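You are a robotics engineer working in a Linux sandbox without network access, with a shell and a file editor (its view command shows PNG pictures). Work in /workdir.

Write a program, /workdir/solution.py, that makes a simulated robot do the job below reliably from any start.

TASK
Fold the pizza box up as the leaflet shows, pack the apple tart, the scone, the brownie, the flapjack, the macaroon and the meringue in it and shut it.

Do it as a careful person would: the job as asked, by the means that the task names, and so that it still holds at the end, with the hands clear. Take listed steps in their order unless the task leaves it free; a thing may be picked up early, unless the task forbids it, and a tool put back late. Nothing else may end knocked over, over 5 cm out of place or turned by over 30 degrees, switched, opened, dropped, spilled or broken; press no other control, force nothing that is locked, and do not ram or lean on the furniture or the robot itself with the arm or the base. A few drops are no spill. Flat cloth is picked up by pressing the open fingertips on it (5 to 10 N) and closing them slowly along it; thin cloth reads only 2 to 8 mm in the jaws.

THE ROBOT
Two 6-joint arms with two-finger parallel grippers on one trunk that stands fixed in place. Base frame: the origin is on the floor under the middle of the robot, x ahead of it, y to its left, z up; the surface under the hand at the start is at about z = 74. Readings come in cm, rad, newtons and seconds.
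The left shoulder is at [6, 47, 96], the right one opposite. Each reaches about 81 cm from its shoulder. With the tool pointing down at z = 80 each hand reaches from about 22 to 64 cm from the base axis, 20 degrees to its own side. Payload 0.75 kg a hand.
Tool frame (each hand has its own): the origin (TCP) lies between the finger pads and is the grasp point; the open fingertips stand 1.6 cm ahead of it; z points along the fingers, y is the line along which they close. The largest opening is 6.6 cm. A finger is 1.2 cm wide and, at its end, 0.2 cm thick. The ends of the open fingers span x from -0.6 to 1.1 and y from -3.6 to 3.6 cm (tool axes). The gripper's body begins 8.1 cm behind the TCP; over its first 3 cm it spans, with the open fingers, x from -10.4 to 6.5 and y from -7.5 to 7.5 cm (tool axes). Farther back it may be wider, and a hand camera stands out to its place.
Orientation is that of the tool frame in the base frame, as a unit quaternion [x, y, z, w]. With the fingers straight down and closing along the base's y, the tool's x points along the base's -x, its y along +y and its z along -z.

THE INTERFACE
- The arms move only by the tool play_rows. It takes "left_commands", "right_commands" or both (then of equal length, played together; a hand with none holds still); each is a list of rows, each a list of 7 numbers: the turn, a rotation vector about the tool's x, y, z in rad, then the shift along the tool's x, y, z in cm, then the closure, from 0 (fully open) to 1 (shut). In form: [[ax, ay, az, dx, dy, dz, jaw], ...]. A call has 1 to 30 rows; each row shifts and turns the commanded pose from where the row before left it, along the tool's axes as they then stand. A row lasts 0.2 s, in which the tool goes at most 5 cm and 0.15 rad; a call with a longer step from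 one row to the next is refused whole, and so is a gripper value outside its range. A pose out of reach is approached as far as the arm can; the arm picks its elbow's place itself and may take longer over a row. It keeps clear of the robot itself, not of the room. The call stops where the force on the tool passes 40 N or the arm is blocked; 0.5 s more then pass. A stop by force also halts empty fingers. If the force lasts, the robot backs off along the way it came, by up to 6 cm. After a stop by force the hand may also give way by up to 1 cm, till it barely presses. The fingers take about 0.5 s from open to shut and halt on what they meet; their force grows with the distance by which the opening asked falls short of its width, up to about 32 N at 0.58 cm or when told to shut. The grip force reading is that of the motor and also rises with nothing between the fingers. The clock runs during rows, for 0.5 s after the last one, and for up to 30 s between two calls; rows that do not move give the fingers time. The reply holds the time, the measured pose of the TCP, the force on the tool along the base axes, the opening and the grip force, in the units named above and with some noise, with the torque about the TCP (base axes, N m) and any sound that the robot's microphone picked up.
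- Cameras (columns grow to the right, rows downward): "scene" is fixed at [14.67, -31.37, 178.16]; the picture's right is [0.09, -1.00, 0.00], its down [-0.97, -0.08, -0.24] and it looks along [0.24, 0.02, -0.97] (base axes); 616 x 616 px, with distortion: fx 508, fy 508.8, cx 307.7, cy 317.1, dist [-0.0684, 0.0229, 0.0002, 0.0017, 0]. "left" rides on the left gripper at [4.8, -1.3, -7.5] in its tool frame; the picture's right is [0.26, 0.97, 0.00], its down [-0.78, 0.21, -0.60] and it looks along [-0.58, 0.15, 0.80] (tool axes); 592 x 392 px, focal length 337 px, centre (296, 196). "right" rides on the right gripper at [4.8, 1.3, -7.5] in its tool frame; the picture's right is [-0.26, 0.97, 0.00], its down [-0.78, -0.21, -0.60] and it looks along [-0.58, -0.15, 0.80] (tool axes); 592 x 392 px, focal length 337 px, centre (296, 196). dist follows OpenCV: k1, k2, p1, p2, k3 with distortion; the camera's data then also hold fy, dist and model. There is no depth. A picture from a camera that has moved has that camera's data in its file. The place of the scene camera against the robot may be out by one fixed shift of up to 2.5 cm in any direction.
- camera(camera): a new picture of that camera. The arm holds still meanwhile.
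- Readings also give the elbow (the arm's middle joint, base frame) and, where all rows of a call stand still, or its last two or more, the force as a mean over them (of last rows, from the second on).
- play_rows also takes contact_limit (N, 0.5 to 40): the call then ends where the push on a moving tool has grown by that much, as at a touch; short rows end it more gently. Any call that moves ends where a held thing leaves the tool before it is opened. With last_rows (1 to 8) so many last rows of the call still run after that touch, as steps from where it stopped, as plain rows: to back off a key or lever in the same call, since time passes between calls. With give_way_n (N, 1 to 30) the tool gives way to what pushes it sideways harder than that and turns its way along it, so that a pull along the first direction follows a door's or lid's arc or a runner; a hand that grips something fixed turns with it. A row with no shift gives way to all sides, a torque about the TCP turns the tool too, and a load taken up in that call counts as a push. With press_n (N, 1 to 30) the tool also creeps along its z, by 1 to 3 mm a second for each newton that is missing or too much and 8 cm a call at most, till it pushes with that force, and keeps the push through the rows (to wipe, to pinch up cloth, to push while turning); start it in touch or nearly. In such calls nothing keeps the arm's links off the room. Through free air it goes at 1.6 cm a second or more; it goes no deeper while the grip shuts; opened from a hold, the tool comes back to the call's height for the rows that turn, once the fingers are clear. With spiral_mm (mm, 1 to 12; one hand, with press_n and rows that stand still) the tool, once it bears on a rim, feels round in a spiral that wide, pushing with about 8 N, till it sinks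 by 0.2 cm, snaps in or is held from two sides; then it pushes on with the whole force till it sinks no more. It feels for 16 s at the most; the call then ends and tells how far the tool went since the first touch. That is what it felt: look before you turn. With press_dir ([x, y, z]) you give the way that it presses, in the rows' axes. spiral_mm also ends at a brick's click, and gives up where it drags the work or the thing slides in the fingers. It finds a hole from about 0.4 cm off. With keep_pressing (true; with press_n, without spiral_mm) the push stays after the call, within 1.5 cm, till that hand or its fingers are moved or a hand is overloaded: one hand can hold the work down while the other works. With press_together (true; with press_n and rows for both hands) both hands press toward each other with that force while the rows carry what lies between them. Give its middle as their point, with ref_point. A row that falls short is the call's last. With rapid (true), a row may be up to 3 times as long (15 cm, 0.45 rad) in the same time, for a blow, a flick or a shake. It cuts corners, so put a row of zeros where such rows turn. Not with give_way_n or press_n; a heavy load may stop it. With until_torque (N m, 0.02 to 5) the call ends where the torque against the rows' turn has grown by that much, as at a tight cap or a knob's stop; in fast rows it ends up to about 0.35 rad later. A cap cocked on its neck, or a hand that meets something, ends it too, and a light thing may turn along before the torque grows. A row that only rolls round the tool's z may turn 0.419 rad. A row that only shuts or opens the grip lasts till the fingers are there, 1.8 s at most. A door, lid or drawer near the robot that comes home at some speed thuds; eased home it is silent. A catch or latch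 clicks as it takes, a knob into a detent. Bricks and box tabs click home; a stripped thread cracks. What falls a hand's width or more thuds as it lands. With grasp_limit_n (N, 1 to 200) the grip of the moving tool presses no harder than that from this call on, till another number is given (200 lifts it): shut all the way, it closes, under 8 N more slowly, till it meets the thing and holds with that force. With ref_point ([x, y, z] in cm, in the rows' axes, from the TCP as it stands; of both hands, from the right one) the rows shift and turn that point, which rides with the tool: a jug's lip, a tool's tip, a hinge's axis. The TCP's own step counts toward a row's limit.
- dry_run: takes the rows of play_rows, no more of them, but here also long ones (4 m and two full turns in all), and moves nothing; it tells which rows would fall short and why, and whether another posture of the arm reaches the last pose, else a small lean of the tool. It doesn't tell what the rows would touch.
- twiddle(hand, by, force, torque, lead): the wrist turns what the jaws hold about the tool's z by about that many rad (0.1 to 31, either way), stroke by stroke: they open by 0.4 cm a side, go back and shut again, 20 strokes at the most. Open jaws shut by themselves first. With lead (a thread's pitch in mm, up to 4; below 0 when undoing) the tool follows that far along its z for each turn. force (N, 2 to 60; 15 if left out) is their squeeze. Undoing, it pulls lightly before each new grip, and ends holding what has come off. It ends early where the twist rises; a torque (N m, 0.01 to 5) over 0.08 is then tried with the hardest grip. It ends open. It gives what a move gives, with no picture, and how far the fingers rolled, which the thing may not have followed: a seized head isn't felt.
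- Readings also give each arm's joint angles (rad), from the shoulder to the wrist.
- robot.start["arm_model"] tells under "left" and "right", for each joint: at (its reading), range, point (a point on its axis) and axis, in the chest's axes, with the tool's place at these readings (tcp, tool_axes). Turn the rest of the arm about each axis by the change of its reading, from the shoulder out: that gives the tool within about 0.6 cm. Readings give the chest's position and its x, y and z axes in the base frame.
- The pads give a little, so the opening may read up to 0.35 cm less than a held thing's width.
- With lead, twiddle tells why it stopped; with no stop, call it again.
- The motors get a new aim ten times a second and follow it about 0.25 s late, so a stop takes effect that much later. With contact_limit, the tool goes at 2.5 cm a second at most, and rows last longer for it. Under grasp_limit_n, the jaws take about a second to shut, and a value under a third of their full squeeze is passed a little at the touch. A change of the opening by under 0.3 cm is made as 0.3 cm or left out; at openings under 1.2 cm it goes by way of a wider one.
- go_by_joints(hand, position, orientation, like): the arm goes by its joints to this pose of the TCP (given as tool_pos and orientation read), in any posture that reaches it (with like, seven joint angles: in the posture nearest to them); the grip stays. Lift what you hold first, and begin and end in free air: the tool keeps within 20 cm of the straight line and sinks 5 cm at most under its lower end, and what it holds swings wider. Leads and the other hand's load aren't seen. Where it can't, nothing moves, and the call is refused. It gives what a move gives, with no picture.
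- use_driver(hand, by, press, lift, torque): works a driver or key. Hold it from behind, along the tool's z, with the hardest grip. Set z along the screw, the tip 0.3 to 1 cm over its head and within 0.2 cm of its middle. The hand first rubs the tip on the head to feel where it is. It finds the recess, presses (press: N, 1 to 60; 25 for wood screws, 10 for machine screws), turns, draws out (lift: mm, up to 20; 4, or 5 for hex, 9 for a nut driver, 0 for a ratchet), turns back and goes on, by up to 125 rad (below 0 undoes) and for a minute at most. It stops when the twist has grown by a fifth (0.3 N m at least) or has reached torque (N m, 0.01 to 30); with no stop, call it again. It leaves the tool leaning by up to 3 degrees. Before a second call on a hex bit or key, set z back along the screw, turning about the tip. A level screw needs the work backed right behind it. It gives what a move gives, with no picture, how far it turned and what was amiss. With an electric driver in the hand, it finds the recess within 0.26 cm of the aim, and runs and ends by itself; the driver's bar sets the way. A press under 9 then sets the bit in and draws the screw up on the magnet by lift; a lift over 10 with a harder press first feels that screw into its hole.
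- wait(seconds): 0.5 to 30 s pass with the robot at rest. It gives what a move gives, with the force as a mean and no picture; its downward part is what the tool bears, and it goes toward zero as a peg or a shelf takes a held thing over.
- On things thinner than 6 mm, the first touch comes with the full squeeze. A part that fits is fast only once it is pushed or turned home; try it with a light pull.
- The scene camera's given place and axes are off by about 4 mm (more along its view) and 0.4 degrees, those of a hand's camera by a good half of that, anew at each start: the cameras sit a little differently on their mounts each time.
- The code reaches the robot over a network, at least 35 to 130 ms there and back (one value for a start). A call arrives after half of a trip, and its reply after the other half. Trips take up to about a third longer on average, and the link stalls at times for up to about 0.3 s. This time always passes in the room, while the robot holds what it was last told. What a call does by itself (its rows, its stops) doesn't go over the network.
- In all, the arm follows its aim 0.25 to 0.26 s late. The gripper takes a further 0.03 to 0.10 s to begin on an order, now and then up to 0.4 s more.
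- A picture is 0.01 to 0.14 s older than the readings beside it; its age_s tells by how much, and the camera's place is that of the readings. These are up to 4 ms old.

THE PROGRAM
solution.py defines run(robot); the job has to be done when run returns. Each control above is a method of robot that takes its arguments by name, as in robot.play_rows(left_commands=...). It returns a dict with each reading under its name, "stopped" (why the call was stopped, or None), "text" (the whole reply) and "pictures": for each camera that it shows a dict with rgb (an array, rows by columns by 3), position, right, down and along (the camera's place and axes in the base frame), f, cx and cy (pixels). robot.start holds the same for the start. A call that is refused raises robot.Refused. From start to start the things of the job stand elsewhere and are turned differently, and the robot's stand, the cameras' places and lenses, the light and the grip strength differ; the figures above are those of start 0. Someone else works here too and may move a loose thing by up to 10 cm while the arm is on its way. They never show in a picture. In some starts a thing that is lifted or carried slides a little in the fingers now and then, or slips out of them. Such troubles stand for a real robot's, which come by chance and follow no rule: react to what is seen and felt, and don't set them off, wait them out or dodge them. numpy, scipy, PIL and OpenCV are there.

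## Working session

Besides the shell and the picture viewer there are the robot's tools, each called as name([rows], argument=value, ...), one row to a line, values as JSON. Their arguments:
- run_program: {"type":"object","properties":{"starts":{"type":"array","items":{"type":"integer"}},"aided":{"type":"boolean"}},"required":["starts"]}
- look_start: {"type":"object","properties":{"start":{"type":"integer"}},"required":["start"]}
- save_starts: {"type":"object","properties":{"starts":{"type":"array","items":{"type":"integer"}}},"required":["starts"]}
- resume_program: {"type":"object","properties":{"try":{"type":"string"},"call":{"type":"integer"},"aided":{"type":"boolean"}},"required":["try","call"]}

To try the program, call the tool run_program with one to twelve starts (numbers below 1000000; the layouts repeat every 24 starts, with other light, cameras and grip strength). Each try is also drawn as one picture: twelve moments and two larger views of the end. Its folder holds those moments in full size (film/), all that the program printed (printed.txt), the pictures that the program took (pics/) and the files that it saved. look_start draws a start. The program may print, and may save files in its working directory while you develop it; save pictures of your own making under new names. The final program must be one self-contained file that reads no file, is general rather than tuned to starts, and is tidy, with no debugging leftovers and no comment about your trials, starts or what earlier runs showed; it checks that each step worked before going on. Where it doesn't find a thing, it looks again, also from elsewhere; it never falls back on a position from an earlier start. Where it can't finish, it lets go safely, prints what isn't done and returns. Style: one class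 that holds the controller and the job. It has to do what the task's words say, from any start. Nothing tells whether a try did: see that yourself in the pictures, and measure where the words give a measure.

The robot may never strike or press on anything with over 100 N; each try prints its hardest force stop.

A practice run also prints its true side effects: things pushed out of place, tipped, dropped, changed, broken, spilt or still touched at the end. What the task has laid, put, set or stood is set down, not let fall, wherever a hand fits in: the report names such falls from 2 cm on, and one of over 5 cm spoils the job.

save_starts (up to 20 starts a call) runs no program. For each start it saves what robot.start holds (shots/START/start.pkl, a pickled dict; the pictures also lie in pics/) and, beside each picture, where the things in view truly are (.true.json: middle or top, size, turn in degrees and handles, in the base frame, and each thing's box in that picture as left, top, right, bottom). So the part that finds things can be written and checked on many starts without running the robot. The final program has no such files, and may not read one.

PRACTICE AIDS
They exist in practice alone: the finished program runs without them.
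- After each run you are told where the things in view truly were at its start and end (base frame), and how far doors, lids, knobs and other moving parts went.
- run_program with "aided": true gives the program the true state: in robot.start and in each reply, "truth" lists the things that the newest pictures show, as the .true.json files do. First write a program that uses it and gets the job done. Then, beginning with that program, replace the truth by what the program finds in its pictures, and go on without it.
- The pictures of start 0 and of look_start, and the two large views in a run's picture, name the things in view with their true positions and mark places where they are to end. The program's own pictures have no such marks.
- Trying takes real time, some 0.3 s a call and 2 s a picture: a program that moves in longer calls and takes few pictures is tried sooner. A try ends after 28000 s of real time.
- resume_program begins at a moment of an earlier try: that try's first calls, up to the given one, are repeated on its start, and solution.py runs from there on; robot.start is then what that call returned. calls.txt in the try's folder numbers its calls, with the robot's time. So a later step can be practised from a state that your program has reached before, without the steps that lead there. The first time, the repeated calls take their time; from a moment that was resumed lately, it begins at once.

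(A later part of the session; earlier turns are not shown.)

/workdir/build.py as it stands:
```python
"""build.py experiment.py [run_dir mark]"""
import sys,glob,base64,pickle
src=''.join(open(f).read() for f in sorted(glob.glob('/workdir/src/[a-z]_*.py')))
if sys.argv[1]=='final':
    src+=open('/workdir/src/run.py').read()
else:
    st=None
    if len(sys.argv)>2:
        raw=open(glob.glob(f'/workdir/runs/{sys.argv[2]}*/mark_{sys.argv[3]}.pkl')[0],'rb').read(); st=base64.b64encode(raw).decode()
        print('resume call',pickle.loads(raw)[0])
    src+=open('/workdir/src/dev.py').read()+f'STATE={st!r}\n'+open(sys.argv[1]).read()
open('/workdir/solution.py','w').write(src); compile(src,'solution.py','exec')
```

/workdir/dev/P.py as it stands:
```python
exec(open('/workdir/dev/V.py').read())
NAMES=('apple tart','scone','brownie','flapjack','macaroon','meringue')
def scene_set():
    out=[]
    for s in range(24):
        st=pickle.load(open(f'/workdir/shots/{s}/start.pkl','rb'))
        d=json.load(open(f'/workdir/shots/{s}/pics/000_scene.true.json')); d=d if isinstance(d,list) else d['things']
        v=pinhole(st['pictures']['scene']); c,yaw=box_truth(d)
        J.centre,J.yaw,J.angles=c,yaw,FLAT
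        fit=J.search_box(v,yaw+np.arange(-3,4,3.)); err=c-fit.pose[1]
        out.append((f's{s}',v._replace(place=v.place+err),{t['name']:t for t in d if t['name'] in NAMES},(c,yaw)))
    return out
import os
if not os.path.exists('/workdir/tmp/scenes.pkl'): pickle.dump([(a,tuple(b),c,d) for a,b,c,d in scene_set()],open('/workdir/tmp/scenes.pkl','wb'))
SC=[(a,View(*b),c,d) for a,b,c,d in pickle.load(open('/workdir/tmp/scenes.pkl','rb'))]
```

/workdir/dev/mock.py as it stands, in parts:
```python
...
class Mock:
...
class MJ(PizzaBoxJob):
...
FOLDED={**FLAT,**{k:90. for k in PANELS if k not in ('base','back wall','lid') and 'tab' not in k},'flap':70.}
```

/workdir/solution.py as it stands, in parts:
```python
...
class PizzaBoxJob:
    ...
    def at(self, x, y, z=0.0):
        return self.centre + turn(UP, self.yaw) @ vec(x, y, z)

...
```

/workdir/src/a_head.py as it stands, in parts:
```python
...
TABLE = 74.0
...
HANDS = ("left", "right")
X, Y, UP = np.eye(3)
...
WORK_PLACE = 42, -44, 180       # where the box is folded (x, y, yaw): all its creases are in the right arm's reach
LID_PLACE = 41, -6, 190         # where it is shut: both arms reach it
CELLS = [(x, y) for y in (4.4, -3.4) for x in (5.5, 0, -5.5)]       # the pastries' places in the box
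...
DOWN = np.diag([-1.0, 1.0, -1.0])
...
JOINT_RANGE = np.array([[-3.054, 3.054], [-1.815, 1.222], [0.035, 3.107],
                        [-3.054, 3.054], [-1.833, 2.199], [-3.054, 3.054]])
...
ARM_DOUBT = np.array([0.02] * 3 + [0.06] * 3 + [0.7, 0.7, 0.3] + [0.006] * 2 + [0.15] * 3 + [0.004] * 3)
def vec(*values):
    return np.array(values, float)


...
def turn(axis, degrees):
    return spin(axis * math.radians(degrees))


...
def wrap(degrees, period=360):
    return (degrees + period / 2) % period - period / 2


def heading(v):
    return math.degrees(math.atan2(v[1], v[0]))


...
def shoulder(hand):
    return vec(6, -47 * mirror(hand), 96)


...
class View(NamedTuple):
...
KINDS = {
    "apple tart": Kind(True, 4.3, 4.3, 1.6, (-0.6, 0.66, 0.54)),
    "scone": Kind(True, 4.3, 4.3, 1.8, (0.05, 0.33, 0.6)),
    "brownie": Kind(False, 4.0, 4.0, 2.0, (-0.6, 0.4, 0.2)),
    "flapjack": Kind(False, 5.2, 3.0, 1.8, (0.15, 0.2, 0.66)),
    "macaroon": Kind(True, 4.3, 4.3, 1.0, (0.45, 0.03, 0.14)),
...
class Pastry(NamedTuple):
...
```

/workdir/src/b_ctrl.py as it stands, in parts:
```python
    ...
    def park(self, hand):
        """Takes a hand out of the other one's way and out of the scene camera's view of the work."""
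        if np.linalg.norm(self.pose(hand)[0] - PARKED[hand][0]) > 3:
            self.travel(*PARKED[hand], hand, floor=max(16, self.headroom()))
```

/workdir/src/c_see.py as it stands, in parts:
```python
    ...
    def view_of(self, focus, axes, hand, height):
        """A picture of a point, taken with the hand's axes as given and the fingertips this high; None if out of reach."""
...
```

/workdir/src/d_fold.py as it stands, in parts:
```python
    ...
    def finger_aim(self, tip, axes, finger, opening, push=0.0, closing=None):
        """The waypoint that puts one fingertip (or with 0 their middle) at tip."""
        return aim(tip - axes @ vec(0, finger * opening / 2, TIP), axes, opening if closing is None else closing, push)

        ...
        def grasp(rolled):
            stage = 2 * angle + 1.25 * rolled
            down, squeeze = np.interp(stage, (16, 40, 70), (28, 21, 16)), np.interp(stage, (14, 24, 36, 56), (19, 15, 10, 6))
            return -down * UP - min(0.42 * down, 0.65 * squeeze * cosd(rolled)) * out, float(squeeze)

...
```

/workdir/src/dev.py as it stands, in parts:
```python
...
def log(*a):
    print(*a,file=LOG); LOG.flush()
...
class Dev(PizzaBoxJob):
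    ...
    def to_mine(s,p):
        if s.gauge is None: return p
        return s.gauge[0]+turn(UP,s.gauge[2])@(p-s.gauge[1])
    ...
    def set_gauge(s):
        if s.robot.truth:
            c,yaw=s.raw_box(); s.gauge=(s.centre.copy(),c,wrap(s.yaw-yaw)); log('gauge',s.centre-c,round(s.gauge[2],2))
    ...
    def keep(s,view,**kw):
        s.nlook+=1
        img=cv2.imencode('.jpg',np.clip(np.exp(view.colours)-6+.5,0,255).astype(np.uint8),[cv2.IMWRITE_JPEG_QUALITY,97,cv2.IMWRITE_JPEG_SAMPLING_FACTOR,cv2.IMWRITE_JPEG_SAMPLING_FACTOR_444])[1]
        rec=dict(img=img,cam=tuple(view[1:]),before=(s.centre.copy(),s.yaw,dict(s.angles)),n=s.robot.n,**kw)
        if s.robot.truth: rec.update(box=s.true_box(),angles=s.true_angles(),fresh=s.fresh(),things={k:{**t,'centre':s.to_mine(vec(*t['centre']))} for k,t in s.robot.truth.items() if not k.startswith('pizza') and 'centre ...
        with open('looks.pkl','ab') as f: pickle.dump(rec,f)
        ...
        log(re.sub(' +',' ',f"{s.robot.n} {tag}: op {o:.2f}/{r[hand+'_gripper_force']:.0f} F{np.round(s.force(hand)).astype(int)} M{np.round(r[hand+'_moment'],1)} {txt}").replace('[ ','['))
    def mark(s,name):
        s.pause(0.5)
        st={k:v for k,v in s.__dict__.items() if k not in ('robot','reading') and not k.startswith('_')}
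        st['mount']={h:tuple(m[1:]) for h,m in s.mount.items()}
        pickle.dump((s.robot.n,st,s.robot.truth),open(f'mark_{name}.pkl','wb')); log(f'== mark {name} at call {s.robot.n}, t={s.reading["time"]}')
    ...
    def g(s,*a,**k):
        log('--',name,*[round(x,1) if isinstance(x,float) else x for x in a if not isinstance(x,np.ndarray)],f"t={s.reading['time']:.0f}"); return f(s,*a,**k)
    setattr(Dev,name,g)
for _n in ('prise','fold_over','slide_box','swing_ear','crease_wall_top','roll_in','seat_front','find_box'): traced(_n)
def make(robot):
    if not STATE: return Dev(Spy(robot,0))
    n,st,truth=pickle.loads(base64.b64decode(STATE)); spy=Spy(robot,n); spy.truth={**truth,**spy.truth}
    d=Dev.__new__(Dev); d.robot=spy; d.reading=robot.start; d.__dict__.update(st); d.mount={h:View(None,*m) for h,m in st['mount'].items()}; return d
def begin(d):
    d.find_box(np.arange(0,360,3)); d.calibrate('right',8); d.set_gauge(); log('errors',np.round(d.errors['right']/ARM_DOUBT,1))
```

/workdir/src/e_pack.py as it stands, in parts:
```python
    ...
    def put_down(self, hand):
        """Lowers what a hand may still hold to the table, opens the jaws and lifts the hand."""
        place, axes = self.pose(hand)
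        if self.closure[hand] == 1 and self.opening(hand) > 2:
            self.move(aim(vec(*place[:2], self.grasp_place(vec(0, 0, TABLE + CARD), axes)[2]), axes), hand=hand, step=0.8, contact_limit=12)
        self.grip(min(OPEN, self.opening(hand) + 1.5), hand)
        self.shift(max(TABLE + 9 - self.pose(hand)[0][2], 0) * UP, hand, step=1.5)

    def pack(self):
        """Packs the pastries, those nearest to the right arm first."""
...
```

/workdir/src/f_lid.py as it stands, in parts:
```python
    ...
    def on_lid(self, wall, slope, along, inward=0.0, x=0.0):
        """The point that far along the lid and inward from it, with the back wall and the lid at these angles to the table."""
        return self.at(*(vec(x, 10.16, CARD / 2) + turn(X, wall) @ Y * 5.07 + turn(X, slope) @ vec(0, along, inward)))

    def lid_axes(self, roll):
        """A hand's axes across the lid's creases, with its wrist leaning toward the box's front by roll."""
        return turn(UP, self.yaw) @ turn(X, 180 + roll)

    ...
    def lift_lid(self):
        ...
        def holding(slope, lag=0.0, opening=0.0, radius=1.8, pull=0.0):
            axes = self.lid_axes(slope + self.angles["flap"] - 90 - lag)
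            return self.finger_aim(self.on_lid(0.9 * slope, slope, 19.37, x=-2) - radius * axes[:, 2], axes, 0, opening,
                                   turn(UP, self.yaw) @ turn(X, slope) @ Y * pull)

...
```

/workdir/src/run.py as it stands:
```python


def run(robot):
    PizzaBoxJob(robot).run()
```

```bash
cd /workdir; cat > tmp/m1.py <<'E'
exec(open('/workdir/dev/mock.py').read())
def trial(x,y,yaw,verbose=False):
    r=Mock(); j=MJ(r); j.verbose=verbose; j.park('left'); j.park('right'); j.angles=dict(FOLDED); j.centre,j.yaw=vec(x,y,TABLE),yaw; out=[]
    for f in (j.hold_box,j.lift_lid,j.lower_lid,j.tuck_flap,j.press_lid):
        r.worst=[]
        try: f()
        except Unfinished as e: out.append(f'{f.__name__[:4]} FAIL     '); j.angles['back wall']=30.; continue
        w=min(r.worst,key=lambda w:w[0]); w2=min(r.worst,key=lambda w:w[1] or 0)
        out.append(f"{f.__name__[:4]} {w[0]:5.2f}{w[3][0]}{int(np.argmin(np.minimum(w[5]-JOINT_RANGE[:,0],JOINT_RANGE[:,1]-w[5]))) if w[5] is not None else '-'} {w2[1] or 0:.2f}")
    return ' | '.join(out)
if __name__=='__main__' and len(sys.argv)<2:
  for yaw in (195,205,215):
    for x in (35,38,41):
        for y in (-20,-17,-14,-11): print(x,y,yaw,trial(x,y,yaw))
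E
python3 tmp/m1.py
```

```text
35 -20 195 hold  0.30l1 0.20 | lift  0.25r4 1.03 | lowe  0.24r4 0.16 | tuck FAIL      | pres  0.79r1 0.68
35 -17 195 hold  0.39l1 0.11 | lift  0.18r4 1.00 | lowe  0.30r4 0.09 | tuck  0.21l1 0.19 | pres  0.74r1 0.70
35 -14 195 hold  0.46l1 0.04 | lift  0.10r4 0.96 | lowe  0.36r4 0.04 | tuck  0.42l1 0.12 | pres  0.69r1 0.73
35 -11 195 hold  0.52l1 0.05 | lift  0.01r4 0.94 | lowe  0.41r4 0.07 | tuck  0.53l1 0.12 | pres  0.63r1 0.76
38 -20 195 hold  0.25l1 0.24 | lift  0.25r4 1.09 | lowe  0.20r4 0.19 | tuck FAIL      | pres  0.74r1 0.74
38 -17 195 hold  0.36l1 0.15 | lift  0.18r4 1.06 | lowe  0.26r4 0.13 | tuck FAIL      | pres  0.69r1 0.76
38 -14 195 hold  0.44l1 0.10 | lift  0.09r4 1.03 | lowe  0.32r4 0.09 | tuck  0.33l1 0.17 | pres  0.64r1 0.79
38 -11 195 hold  0.50l1 0.10 | lift -0.03r4 1.00 | lowe  0.38r4 0.10 | tuck  0.48l1 0.16 | pres  0.58r1 0.82
41 -20 195 hold  0.22l1 0.29 | lift  0.25r4 1.16 | lowe  0.13r4 0.23 | tuck FAIL      | pres  0.68r1 0.80
41 -17 195 hold  0.33l1 0.21 | lift  0.17r4 1.13 | lowe  0.21r4 0.18 | tuck FAIL      | pres  0.63r1 0.82
41 -14 195 hold  0.41l1 0.15 | lift  0.06r4 1.10 | lowe  0.27r4 0.15 | tuck FAIL      | pres  0.58r1 0.85
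41 -11 195 hold  0.47l1 0.14 | lift FAIL      | lowe  0.30r4 0.14 | tuck  0.39l1 0.22 | pres  0.52r1 0.89
35 -20 205 hold  0.21l1 0.32 | lift  0.37r4 1.14 | lowe  0.02r4 0.28 | tuck FAIL      | pres  0.77r1 0.74
35 -17 205 hold  0.33l1 0.23 | lift  0.31r4 1.14 | lowe  0.10r4 0.21 | tuck  0.23l1 0.29 | pres  0.72r1 0.76
35 -14 205 hold  0.41l1 0.16 | lift  0.24r4 1.14 | lowe  0.16r4 0.16 | tuck  0.43l1 0.23 | pres  0.69r1 0.79
35 -11 205 hold  0.48l1 0.12 | lift  0.15r4 1.12 | lowe  0.22r4 0.12 | tuck  0.55l1 0.19 | pres  0.63r1 0.82
38 -20 205 hold  0.19l1 0.33 | lift  0.38r1 1.18 | lowe FAIL      | tuck FAIL      | pres  0.74r1 0.80
38 -17 205 hold  0.31l1 0.23 | lift  0.31r4 1.20 | lowe -0.04r4 0.20 | tuck FAIL      | pres  0.69r1 0.82
38 -14 205 hold  0.39l1 0.14 | lift  0.24r4 1.21 | lowe  0.06r4 0.13 | tuck  0.35l1 0.20 | pres  0.64r1 0.85
38 -11 205 hold  0.46l1 0.08 | lift  0.15r4 1.20 | lowe  0.13r4 0.08 | tuck  0.49l1 0.15 | pres  0.58r1 0.88
41 -20 205 hold  0.15l1 0.36 | lift  0.27r1 1.21 | lowe FAIL      | tuck FAIL      | pres  0.68r1 0.86
41 -17 205 hold  0.26l1 0.24 | lift  0.29r1 1.26 | lowe FAIL      | tuck FAIL      | pres  0.63r1 0.88
41 -14 205 hold  0.36l1 0.14 | lift  0.23r4 1.28 | lowe FAIL      | tuck  0.22l1 0.18 | pres  0.56r1 0.91
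41 -11 205 hold  0.44l1 0.06 | lift  0.12r4 1.29 | lowe FAIL      | tuck  0.42l1 0.10 | pres  0.52r1 0.95
35 -20 215 hold  0.10l1 0.54 | lift  0.28r1 1.11 | lowe FAIL      | tuck FAIL      | pres  0.79r1 0.80
35 -17 215 hold  0.23l1 0.43 | lift  0.30r1 1.16 | lowe FAIL      | tuck  0.20l1 0.47 | pres  0.72r1 0.82
35 -14 215 hold  0.34l1 0.35 | lift  0.30r1 1.21 | lowe FAIL      | tuck  0.39l1 0.38 | pres  0.67r1 0.85
35 -11 215 hold  0.42l1 0.30 | lift  0.30r1 1.27 | lowe FAIL      | tuck  0.51l1 0.34 | pres  0.61r1 0.88
38 -20 215 hold  0.07l1 0.54 | lift  0.12r1 1.13 | lowe FAIL      | tuck FAIL      | pres  0.74r1 0.86
38 -17 215 hold  0.20l1 0.42 | lift  0.15r1 1.18 | lowe FAIL      | tuck FAIL      | pres  0.69r1 0.88
38 -14 215 hold  0.32l1 0.33 | lift  0.16r1 1.24 | lowe FAIL      | tuck  0.34l1 0.36 | pres  0.61r1 0.91
38 -11 215 hold  0.40l1 0.27 | lift  0.16r1 1.30 | lowe FAIL      | tuck  0.45l1 0.29 | pres  0.55r1 0.95
41 -20 215 hold  0.02l1 0.56 | lift FAIL      | lowe FAIL      | tuck FAIL      | pres  0.68r1 0.92
41 -17 215 hold  0.17l1 0.41 | lift FAIL      | lowe FAIL      | tuck FAIL      | pres  0.63r1 0.94
41 -14 215 hold  0.30l1 0.32 | lift FAIL      | lowe FAIL      | tuck  0.21l1 0.35 | pres  0.55r1 0.98
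41 -11 215 hold  0.38l1 0.24 | lift FAIL      | lowe FAIL      | tuck  0.40r1 0.27 | pres  0.49r1 1.01
```

```bash
cd /workdir; python3 - <<'E'
p='/workdir/src/f_lid.py'; s=open(p).read()
s=s.replace('''            axes = self.lid_axes(slope + self.angles["flap"] - 90 - lag)
            return self.finger_aim(self.on_lid(0.9 * slope, slope, 19.37, x=-2) - radius * axes[:, 2], axes, 0, opening,
''','''            axes = self.lid_axes(slope + self.angles["flap"] - 90 - lag)
            return self.finger_aim(self.on_lid(0.9 * slope, slope, 19.37, x=-2) - radius * axes[:, 2], axes @ turn(Y, -LEAN), 0, opening,
''')
open(p,'w').write(s)
E
cat > tmp/m2.py <<'E'
import sys; sys.argv.append('x')
exec(open('/workdir/tmp/m1.py').read())
LEAN=20
print(trial(41,-6,190,True))
for LEAN in (15,25):
  for yaw in (182,190,198):
    for x in (39,42):
        for y in (-11,-8,-5): print(LEAN,x,y,yaw,trial(x,y,yaw))
E
python3 tmp/m2.py
```

```text
astride left [10.7 -3.8  3.6] [ 8.4 -3.8  3.6] [ 1.01  0.66  1.8   1.85  0.28 -2.14]
held left [ 9.9 -4.8  2.4] [ 9.9 -4.8  2.4] [ 1.01  0.67  1.82  1.84  0.28 -2.14]
astride right [-2.  37.1  1.2] [-2.  33.4  2.5] [-0.04  0.5   2.02  0.92  0.51 -0.95]
gripped right [-2.  35.2  1.8] [-2.  35.2  1.8] [-0.04  0.5   2.02  0.92  0.51 -0.95]
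lift 33 right [-2.6 30.9 16.5] [-2.6 30.9 16.5] [ 0.31  0.14  1.93 -0.19  0.71  0.26]
lift 67 right [-2.4 19.5 24.3] [-2.4 19.5 24.3] [ 0.81  0.35  1.47 -0.72  1.42  0.68]
lift 100 right [-2.1  5.3 25.7] [-2.1  5.3 25.7] [ 1.08  1.02  0.4  -1.03  2.06  0.37]
back right [-2.1 26.7 19.3] [-2.1 26.7 19.3] [ 0.69  0.31  1.74 -0.84  1.22  0.76]
off right [-2.2 26.1 25.4] [-2.2 23.3 24.1] [ 0.64  0.18  1.65 -0.58  1.21  0.58]
behind right [-0.  30.9  6.4] [-0.  30.9  6.4] [-0.13  0.66  1.73  0.88  1.26 -0.81]
push 112 right [-0.4  4.2 20.8] [-0.4  4.2 20.8] [0.62 0.4  1.43 0.49 1.13 0.27]
push 152 right [-0.3 -4.3 13.3] [-0.3 -4.3 13.3] [0.89 0.79 0.93 0.08 1.35 0.7 ]
slid right [-0.3  1.5 10.9] [-0.3  1.5 10.9] [ 0.63  0.55  1.58  0.74  0.85 -0.  ]
block left [ 0.1 -6.1 12.8] [ 0.1 -9.8 11.6] [0.88 0.62 1.31 0.19 0.95 0.96]
backstop right [-0.4 10.4  5. ] [-0.4 10.4  5. ] [ 0.44  0.59  1.75  0.87  0.81 -0.36]
tuck 158 left [ 0.2 -4.9 11.5] [ 0.2 -8.6 10.4] [0.89 0.68 1.24 0.18 0.97 0.98]
tuck 159 left [ 0.2 -4.2 11. ] [ 0.2 -7.9  9.8] [0.89 0.69 1.23 0.19 0.94 0.97]
tuck 160 left [ 0.4 -4.1 10.2] [ 0.4 -7.8  9. ] [0.89 0.7  1.25 0.21 0.92 0.96]
tuck 164 left [ 0.1 -4.4 10.4] [ 0.1 -7.9  8.8] [0.87 0.65 1.36 0.29 0.78 0.87]
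tuck 167 left [ 0.1 -4.6  9.6] [ 0.1 -8.1  7.9] [0.86 0.64 1.43 0.37 0.69 0.79]
tuck 170 left [ 0.1 -4.8  8.9] [ 0.1 -8.1  6.9] [0.85 0.64 1.49 0.47 0.61 0.69]
tuck 172.5 left [ 0.1 -4.9  7.9] [ 0.1 -8.2  5.8] [0.84 0.65 1.53 0.57 0.55 0.58]
rolled left [ 0.3 -4.8  7.8] [ 0.3 -9.6  6.3] [0.88 0.71 1.32 0.21 0.85 0.94]
withdrawn left [ 0.3 -6.9 11.7] [  0.3 -11.7  10.1] [0.86 0.59 1.41 0.21 0.88 0.92]
pressed right [ 0.6 -6.5  3.9] [ 0.6 -6.5  3.9] [0.86 0.85 1.18 0.33 0.95 0.51]
off right [-0.2 -7.1 13.3] [-0.2 -7.1 13.3] [0.86 0.72 1.09 0.3  1.1  0.57]
hold  0.57l1 0.27 | lift  0.14r4 0.49 | lowe  0.46r1 0.28 | tuck  0.54l1 0.36 | pres  0.40r1 0.95
15 39 -11 182 hold  0.51l1 0.34 | lift  0.09r4 0.50 | lowe  0.54l1 0.34 | tuck  0.39l1 0.45 | pres  0.56r1 0.77
15 39 -8 182 hold  0.56l1 0.36 | lift -0.06r4 0.46 | lowe  0.58r1 0.37 | tuck  0.49l1 0.47 | pres  0.50r1 0.82
15 39 -5 182 hold  0.61l1 0.39 | lift FAIL      | lowe  0.48r1 0.40 | tuck  0.56l1 0.50 | pres  0.42r1 0.80
15 42 -11 182 hold  0.47l1 0.39 | lift  0.06r4 0.53 | lowe  0.50l1 0.39 | tuck  0.25l1 0.50 | pres  0.50r1 0.84
15 42 -8 182 hold  0.52l1 0.40 | lift FAIL      | lowe  0.49r4 0.41 | tuck  0.42l1 0.52 | pres  0.43r1 0.87
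15 42 -5 182 hold  0.57l1 0.43 | lift FAIL      | lowe  0.38r1 0.43 | tuck  0.50l1 0.54 | pres  0.35r1 0.86
15 39 -11 190 hold  0.50l1 0.20 | lift  0.22r4 0.62 | lowe  0.45r4 0.20 | tuck  0.43l1 0.28 | pres  0.56r1 0.82
15 39 -8 190 hold  0.56l1 0.22 | lift  0.12r4 0.59 | lowe  0.51r4 0.24 | tuck  0.53l1 0.31 | pres  0.49r1 0.86
15 39 -5 190 hold  0.61l1 0.25 | lift FAIL      | lowe  0.48r4 0.28 | tuck  0.60l1 0.33 | pres  0.42r1 0.92
15 42 -11 190 hold  0.47l1 0.24 | lift  0.22r4 0.67 | lowe  0.42r4 0.24 | tuck  0.32l1 0.34 | pres  0.50r1 0.88
15 42 -8 190 hold  0.53l1 0.26 | lift -1.00r- 0.00 | lowe  0.48r4 0.27 | tuck  0.47l1 0.35 | pres  0.43r1 0.93
15 42 -5 190 hold  0.58l1 0.29 | lift FAIL      | lowe  0.39r1 0.31 | tuck  0.54l1 0.39 | pres  0.35r1 0.99
15 39 -11 198 hold  0.48l1 0.06 | lift  0.35r4 0.76 | lowe  0.30r4 0.06 | tuck  0.46l1 0.12 | pres  0.56r1 0.86
15 39 -8 198 hold  0.54l1 0.08 | lift  0.27r4 0.73 | lowe  0.35r4 0.10 | tuck  0.55l1 0.14 | pres  0.49r1 0.91
15 39 -5 198 hold  0.41l5 0.10 | lift  0.14r4 0.70 | lowe  0.41r4 0.14 | tuck  0.57r1 0.17 | pres  0.42r1 0.96
15 42 -11 198 hold  0.45l1 0.10 | lift  0.36r4 0.81 | lowe  0.23r4 0.10 | tuck  0.37l1 0.18 | pres  0.50r1 0.93
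15 42 -8 198 hold  0.52l1 0.12 | lift  0.26r4 0.79 | lowe  0.29r4 0.13 | tuck  0.49l1 0.19 | pres  0.43r1 0.98
15 42 -5 198 hold  0.57l1 0.14 | lift FAIL      | lowe  0.34r4 0.18 | tuck  0.50r1 0.21 | pres  0.34r1 1.04
25 39 -11 182 hold  0.51l1 0.34 | lift  0.28r4 0.31 | lowe  0.54l1 0.34 | tuck  0.39l1 0.45 | pres  0.56r1 0.77
25 39 -8 182 hold  0.56l1 0.36 | lift  0.20r4 0.26 | lowe  0.58r1 0.37 | tuck  0.49l1 0.47 | pres  0.50r1 0.82
25 39 -5 182 hold  0.61l1 0.39 | lift  0.07r4 0.22 | lowe  0.48r1 0.40 | tuck  0.56l1 0.50 | pres  0.42r1 0.80
25 42 -11 182 hold  0.47l1 0.39 | lift  0.29r4 0.34 | lowe  0.50l1 0.39 | tuck  0.25l1 0.50 | pres  0.50r1 0.84
25 42 -8 182 hold  0.52l1 0.40 | lift  0.19r4 0.29 | lowe  0.50r1 0.41 | tuck  0.42l1 0.52 | pres  0.43r1 0.87
25 42 -5 182 hold  0.57l1 0.43 | lift FAIL      | lowe  0.38r1 0.43 | tuck  0.50l1 0.54 | pres  0.35r1 0.86
25 39 -11 190 hold  0.50l1 0.20 | lift  0.41r4 0.43 | lowe  0.45r4 0.20 | tuck  0.43l1 0.28 | pres  0.56r1 0.82
25 39 -8 190 hold  0.56l1 0.22 | lift  0.34r4 0.39 | lowe  0.51r4 0.24 | tuck  0.53l1 0.31 | pres  0.49r1 0.86
25 39 -5 190 hold  0.61l1 0.25 | lift  0.25r4 0.35 | lowe  0.48r1 0.28 | tuck  0.60l1 0.33 | pres  0.42r1 0.92
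25 42 -11 190 hold  0.47l1 0.24 | lift  0.42r4 0.46 | lowe  0.42r4 0.24 | tuck  0.32l1 0.34 | pres  0.50r1 0.88
25 42 -8 190 hold  0.53l1 0.26 | lift  0.35r4 0.43 | lowe  0.48r4 0.27 | tuck  0.47l1 0.35 | pres  0.43r1 0.93
25 42 -5 190 hold  0.58l1 0.29 | lift  0.24r4 0.39 | lowe  0.39r1 0.31 | tuck  0.54l1 0.39 | pres  0.35r1 0.99
25 39 -11 198 hold  0.48l1 0.06 | lift  0.54r4 0.53 | lowe  0.30r4 0.06 | tuck  0.46l1 0.12 | pres  0.56r1 0.86
25 39 -8 198 hold  0.54l1 0.08 | lift  0.48r4 0.51 | lowe  0.35r4 0.10 | tuck  0.55l1 0.14 | pres  0.49r1 0.91
25 39 -5 198 hold  0.41l5 0.10 | lift  0.40r4 0.49 | lowe  0.41r4 0.14 | tuck  0.57r1 0.17 | pres  0.42r1 0.96
25 42 -11 198 hold  0.45l1 0.10 | lift  0.56r4 0.57 | lowe  0.23r4 0.10 | tuck  0.37l1 0.18 | pres  0.50r1 0.93
25 42 -8 198 hold  0.52l1 0.12 | lift  0.49r4 0.56 | lowe  0.29r4 0.13 | tuck  0.49l1 0.19 | pres  0.43r1 0.98
25 42 -5 198 hold  0.57l1 0.14 | lift  0.39r1 0.54 | lowe  0.35r4 0.18 | tuck  0.50r1 0.21 | pres  0.34r1 1.04
```

```bash
cd /workdir; sed -i 's/axes @ turn(Y, -LEAN)/axes @ turn(Y, -24)/' src/f_lid.py; sed -i 's/^LID_PLACE = 41, -6, 190 /LID_PLACE = 40, -9, 190 /' src/a_head.py
python3 - <<'E'
p='/workdir/src/dev.py'; s=open(p).read()
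s=s.replace('''    def mark(s,name):''','''    def true_spot(s,n): return s.to_mine(vec(*s.robot.truth[n]['centre'][:2],TABLE))
    def view(s,camera):
        v=super().view(camera); s._cam=camera; return v
    def spot_pastry(s,view,name,near,radius):
        p=super().spot_pastry(view,name,near,radius)
        if getattr(s,'_kept',None) is not view: s._kept=view; s.keep(view,kind='pastry',camera=s._cam,name=name,near=near,radius=radius)
        if radius==2.4 and s.robot.truth: log(f'   close {name} {s._cam} score {p.score:.2f} err {(p.spot-s.true_spot(name))[:2]} yaw {wrap(p.yaw-s.robot.truth[name]["yaw"],90):.0f}')
        return p
    def survey(s):
        super().survey(); T=s.robot.truth
        log(s.robot.n,'survey',' '.join(f"{n[:4]} {p.score:.2f}"+(f" {np.linalg.norm(p.spot-s.true_spot(n)):.1f}" if T else f"{p.spot[:2]}") for n,p in s.loose.items()),'| packed',' '.join(f"{n[:4]}{np.round(p[:2],1)}" for n,p in s.packed.items()))
    def carry(s,grasp,spot,jaw):
        r=super().carry(grasp,spot,jaw); n=s._name
        if s.robot.truth: t=s.robot.truth[n]; log(f"   carried {r} off {(s.true_spot(n)-spot)[:2]} z {t['foot_top_z'][0]} tilt {t['tilt']}")
        return r
    def pick(s,name,grasp):
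        s._name=name; log('-- pick',name,s.loose[name].spot[:2],grasp.hand,f'cost {grasp.cost:.0f} jaw {grasp.jaw:.0f} tilt {grasp.tilt} t={s.reading["time"]:.0f}'); return super().pick(name,grasp)
    def calibrate(s,hand,*a):
        super().calibrate(hand,*a); log('errors',hand,np.round(s.errors[hand]/ARM_DOUBT,1))
    def take_bearings(s):
        super().take_bearings(); s.set_gauge()
    def mark(s,name):''')
s=s.replace("st['mount']={h:tuple(m[1:]) for h,m in s.mount.items()}","st['mount']={h:tuple(m[1:]) for h,m in s.mount.items()}; st['loose']={n:tuple(p[1:]) for n,p in s.loose.items()}")
s=s.replace("d.mount={h:View(None,*m) for h,m in st['mount'].items()}; return d","d.mount={h:View(None,*m) for h,m in st['mount'].items()}; d.loose={n:Pastry(KINDS[n],*p) for n,p in st.get('loose',{}).items()}; d.packed=st.get('packed',{}); d.scene_pose=st.get('scene_pose',{}); return d")
s=s.replace("'seat_front','find_box')","'seat_front','find_box','hold_box','lift_lid','lower_lid','tuck_flap','press_lid')")
s=s[:s.index('def begin(d):')]+'''def steps(d,*names):
    import traceback
    try:
        for n in names: getattr(d,n)(); d.mark(n)
        log('ALL DONE')
    except Unfinished as e: log('UNFINISHED',e); print(e)
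    except Exception: log('CRASH',traceback.format_exc()); print(traceback.format_exc()[-600:])
    for h in HANDS: d.put_down(h); d.park(h)
    d.keep(d.view('scene'),kind='scene'); log('time',d.reading['time'])
'''
open(p,'w').write(s)
E
cat > tmp/m3.py <<'E'
exec(open('/workdir/dev/mock.py').read())
exec(open('/workdir/dev/P.py').read().split('\n',1)[1])
class PJ(MJ):
    def spot_pastry(s,view,name,near,radius): return s.true[name]
    def find_box(s,yaws):
        for h in HANDS: s.park(h)
        return s.view('scene'),None
    def pick(s,name,g):
        s.name=name; s.robot.held[g.hand]=g.width-0.2; s.did.append(f'{name[:4]}:{g.hand[0]}{g.tilt}/{g.cost:.0f}'); return super().pick(name,g)
    def carry(s,g,spot,jaw):
        r=super().carry(g,spot,jaw); s.robot.held[g.hand]=0; p=s.true[s.name]; s.true[s.name]=p._replace(spot=vec(*spot[:2],TABLE),yaw=p.yaw+jaw-g.jaw); return r
    def calibrate(s,hand,wanted,foci,sight):
        n=0
        for number in range(600):
            focus = s.at(*foci[number % len(foci)])
            roll = heading(focus - shoulder(hand)) + wrap(137.5 * number, 250)
            lean = turn(turn(UP, 97 * number) @ X, (0, 25, 12)[number % 3])
            if s.view_of(focus, lean @ turn(UP, roll) @ DOWN, hand, (24, 15, 20, 13)[number % 4] if n else 26) is not None: n+=1
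            if n==wanted: break
        s.did.append(f'cal{number}')
for id,v,T,_ in SC:
    r=Mock(); j=PJ(r); j.did=[]; j.angles=dict(FOLDED); j.centre,j.yaw=vec(42,-44,TABLE),180
    j.true={n:Pastry(KINDS[n],vec(*T[n]['centre'][:2],TABLE),T[n]['yaw'],0.8) for n in T}
    if len(T)<6: continue
    try: j.pack()
    except Unfinished as e: j.did.append(str(e))
    w=min(r.worst,key=lambda w:w[0]); print(id,' '.join(j.did),f't={r.t:.0f} margin {w[0]:.2f} {w[2][:12]} {w[3]}', 'minx %.1f'%min(w[4][0] for w in r.worst if w[4][1]>-60))
E
python3 tmp/m3.py
```

```text
s0 cal14 flap:r0/3 scon:r0/0 maca:r0/0 appl:r3/3 meri:r12/12 brow:r15/17 t=162 margin 0.13 close look b right minx 27.3
s1 cal20 appl:r0/0 meri:r0/0 scon:r0/0 flap:r0/2 brow:r6/9 maca:l15/19 maca:r0/0 t=188 margin 0.14 close look b right minx 26.6
s2 cal13 scon:r0/0 flap:r12/27 appl:r18/18 appl:r0/0 meri:r24/24 meri:r0/0 brow:l15/21 brow:r0/2 maca:l27/31 maca:r0/0 t=241 margin 0.14 close look m left minx 28.7
s3 cal10 scon:r0/0 flap:r0/3 appl:r6/6 meri:r12/12 brow:l15/23 brow:r0/2 maca:l15/19 maca:r0/0 t=214 margin 0.13 close look a right minx 28.5
s4 cal20 scon:r0/0 flap:r0/3 appl:r12/12 meri:r24/24 meri:r0/0 brow:l15/21 brow:r0/2 maca:l15/19 maca:r0/0 t=226 margin 0.14 close look m right minx 27.4
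s5 cal14 scon:r0/0 flap:r0/4 appl:r9/9 meri:r12/12 brow:l15/22 brow:r0/2 maca:r24/24 maca:r0/0 t=207 margin 0.13 close look m right minx 26.2
s6 cal13 flap:r0/1 scon:r0/0 appl:r9/9 brow:l15/22 brow:r0/2 meri:r24/24 meri:r0/0 maca:l18/22 maca:r0/0 t=228 margin 0.13 close look m right minx 29.5
s7 cal13 scon:r0/0 flap:r0/4 appl:r9/9 brow:l15/22 brow:r0/2 meri:l15/19 meri:r0/0 maca:l30/34 maca:r0/0 t=242 margin 0.13 close look m left minx 26.2
s8 cal20 scon:r0/0 appl:r0/0 flap:r0/4 meri:r6/6 brow:r15/17 maca:r33/33 maca:r0/0 t=167 margin 0.14 close look m right minx 28.1
s9 cal10 scon:r0/0 meri:r9/9 appl:r15/15 flap:l18/33 flap:r0/4 brow:l15/22 brow:r0/2 maca:l30/34 maca:r0/0 t=244 margin 0.14 close look f left minx 30.4
s10 cal12 scon:r0/0 flap:r6/11 meri:r18/18 meri:r0/0 appl:l15/19 appl:r0/0 brow:l15/22 brow:r0/2 maca:l36/40 maca:r0/0 t=252 margin 0.14 close look f right minx 30.4
s11 cal12 scon:r0/0 flap:r3/6 appl:r3/3 meri:r12/12 brow:l15/21 brow:r0/2 maca:l30/34 maca:r0/0 t=210 margin 0.13 close look m right minx 26.4
s12 cal13 scon:r0/0 flap:r0/3 appl:r0/0 brow:r0/2 meri:r9/9 maca:r21/21 maca:r0/0 t=170 margin 0.13 close look m right minx 26.2
s13 cal13 scon:r0/0 flap:r3/5 appl:r18/18 appl:r0/0 brow:l15/22 brow:r0/2 meri:r30/30 meri:r0/0 maca:l36/40 maca:r0/0 t=241 margin 0.14 close look m right minx 29.0
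s14 cal13 scon:r0/0 maca:r6/6 flap:r9/11 appl:r15/15 meri:r21/21 meri:r0/0 brow:l15/21 brow:r0/2 t=199 margin 0.14 close look a right minx 28.9
s15 cal14 scon:r0/0 flap:r0/4 appl:r3/3 brow:r12/15 meri:r15/15 maca:r33/33 maca:r0/0 t=180 margin 0.15 close look a right minx 26.8
s16 cal14 appl:r0/0 scon:r0/0 flap:r15/18 meri:r12/12 brow:l15/21 brow:r0/2 maca:l24/28 maca:r0/0 t=213 margin 0.13 close look f right minx 30.4
s17 cal25 scon:r0/0 flap:r0/5 appl:r6/6 meri:r18/18 meri:r0/0 brow:l15/22 brow:r0/2 maca:l18/22 maca:r0/0 t=228 margin 0.13 close look m right minx 27.9
s18 cal12 scon:r0/0 flap:r0/3 appl:r0/0 meri:r3/3 brow:r15/18 maca:r21/21 maca:r0/0 t=169 margin 0.14 close look m right minx 27.6
s19 cal12 scon:r0/0 flap:r3/14 appl:r12/12 brow:r18/20 brow:r0/0 meri:r18/18 meri:r0/0 maca:l18/22 maca:r0/0 t=209 margin 0.13 close look b right minx 28.4
s20 cal18 scon:r0/0 appl:r0/0 flap:r0/5 brow:r9/11 meri:r9/9 maca:l24/28 maca:r0/0 t=186 margin 0.13 close look m right minx 29.1
s21 cal13 scon:r0/0 flap:r6/9 meri:r18/18 meri:r0/0 appl:l15/19 appl:r0/0 brow:l15/20 brow:r0/2 maca:l36/40 maca:r0/0 t=251 margin 0.13 close look m left minx 30.4
s22 cal13 scon:r0/0 flap:r12/26 appl:r12/12 brow:l15/22 brow:r0/2 meri:r36/36 meri:r0/0 maca:l33/37 maca:r0/0 t=229 margin 0.13 close look m right minx 29.9
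s23 cal14 scon:r0/0 flap:r0/5 meri:r3/3 brow:r12/14 appl:l15/19 appl:r0/0 maca:r36/36 maca:r0/0 t=195 margin 0.14 close look m right minx 30.4
```

```bash
cd /workdir; cat > tmp/e.py <<'E'
def run(robot):
    steps(make(robot),'take_bearings','pack')
E
python3 build.py tmp/e.py
```

```text
(no output)
```

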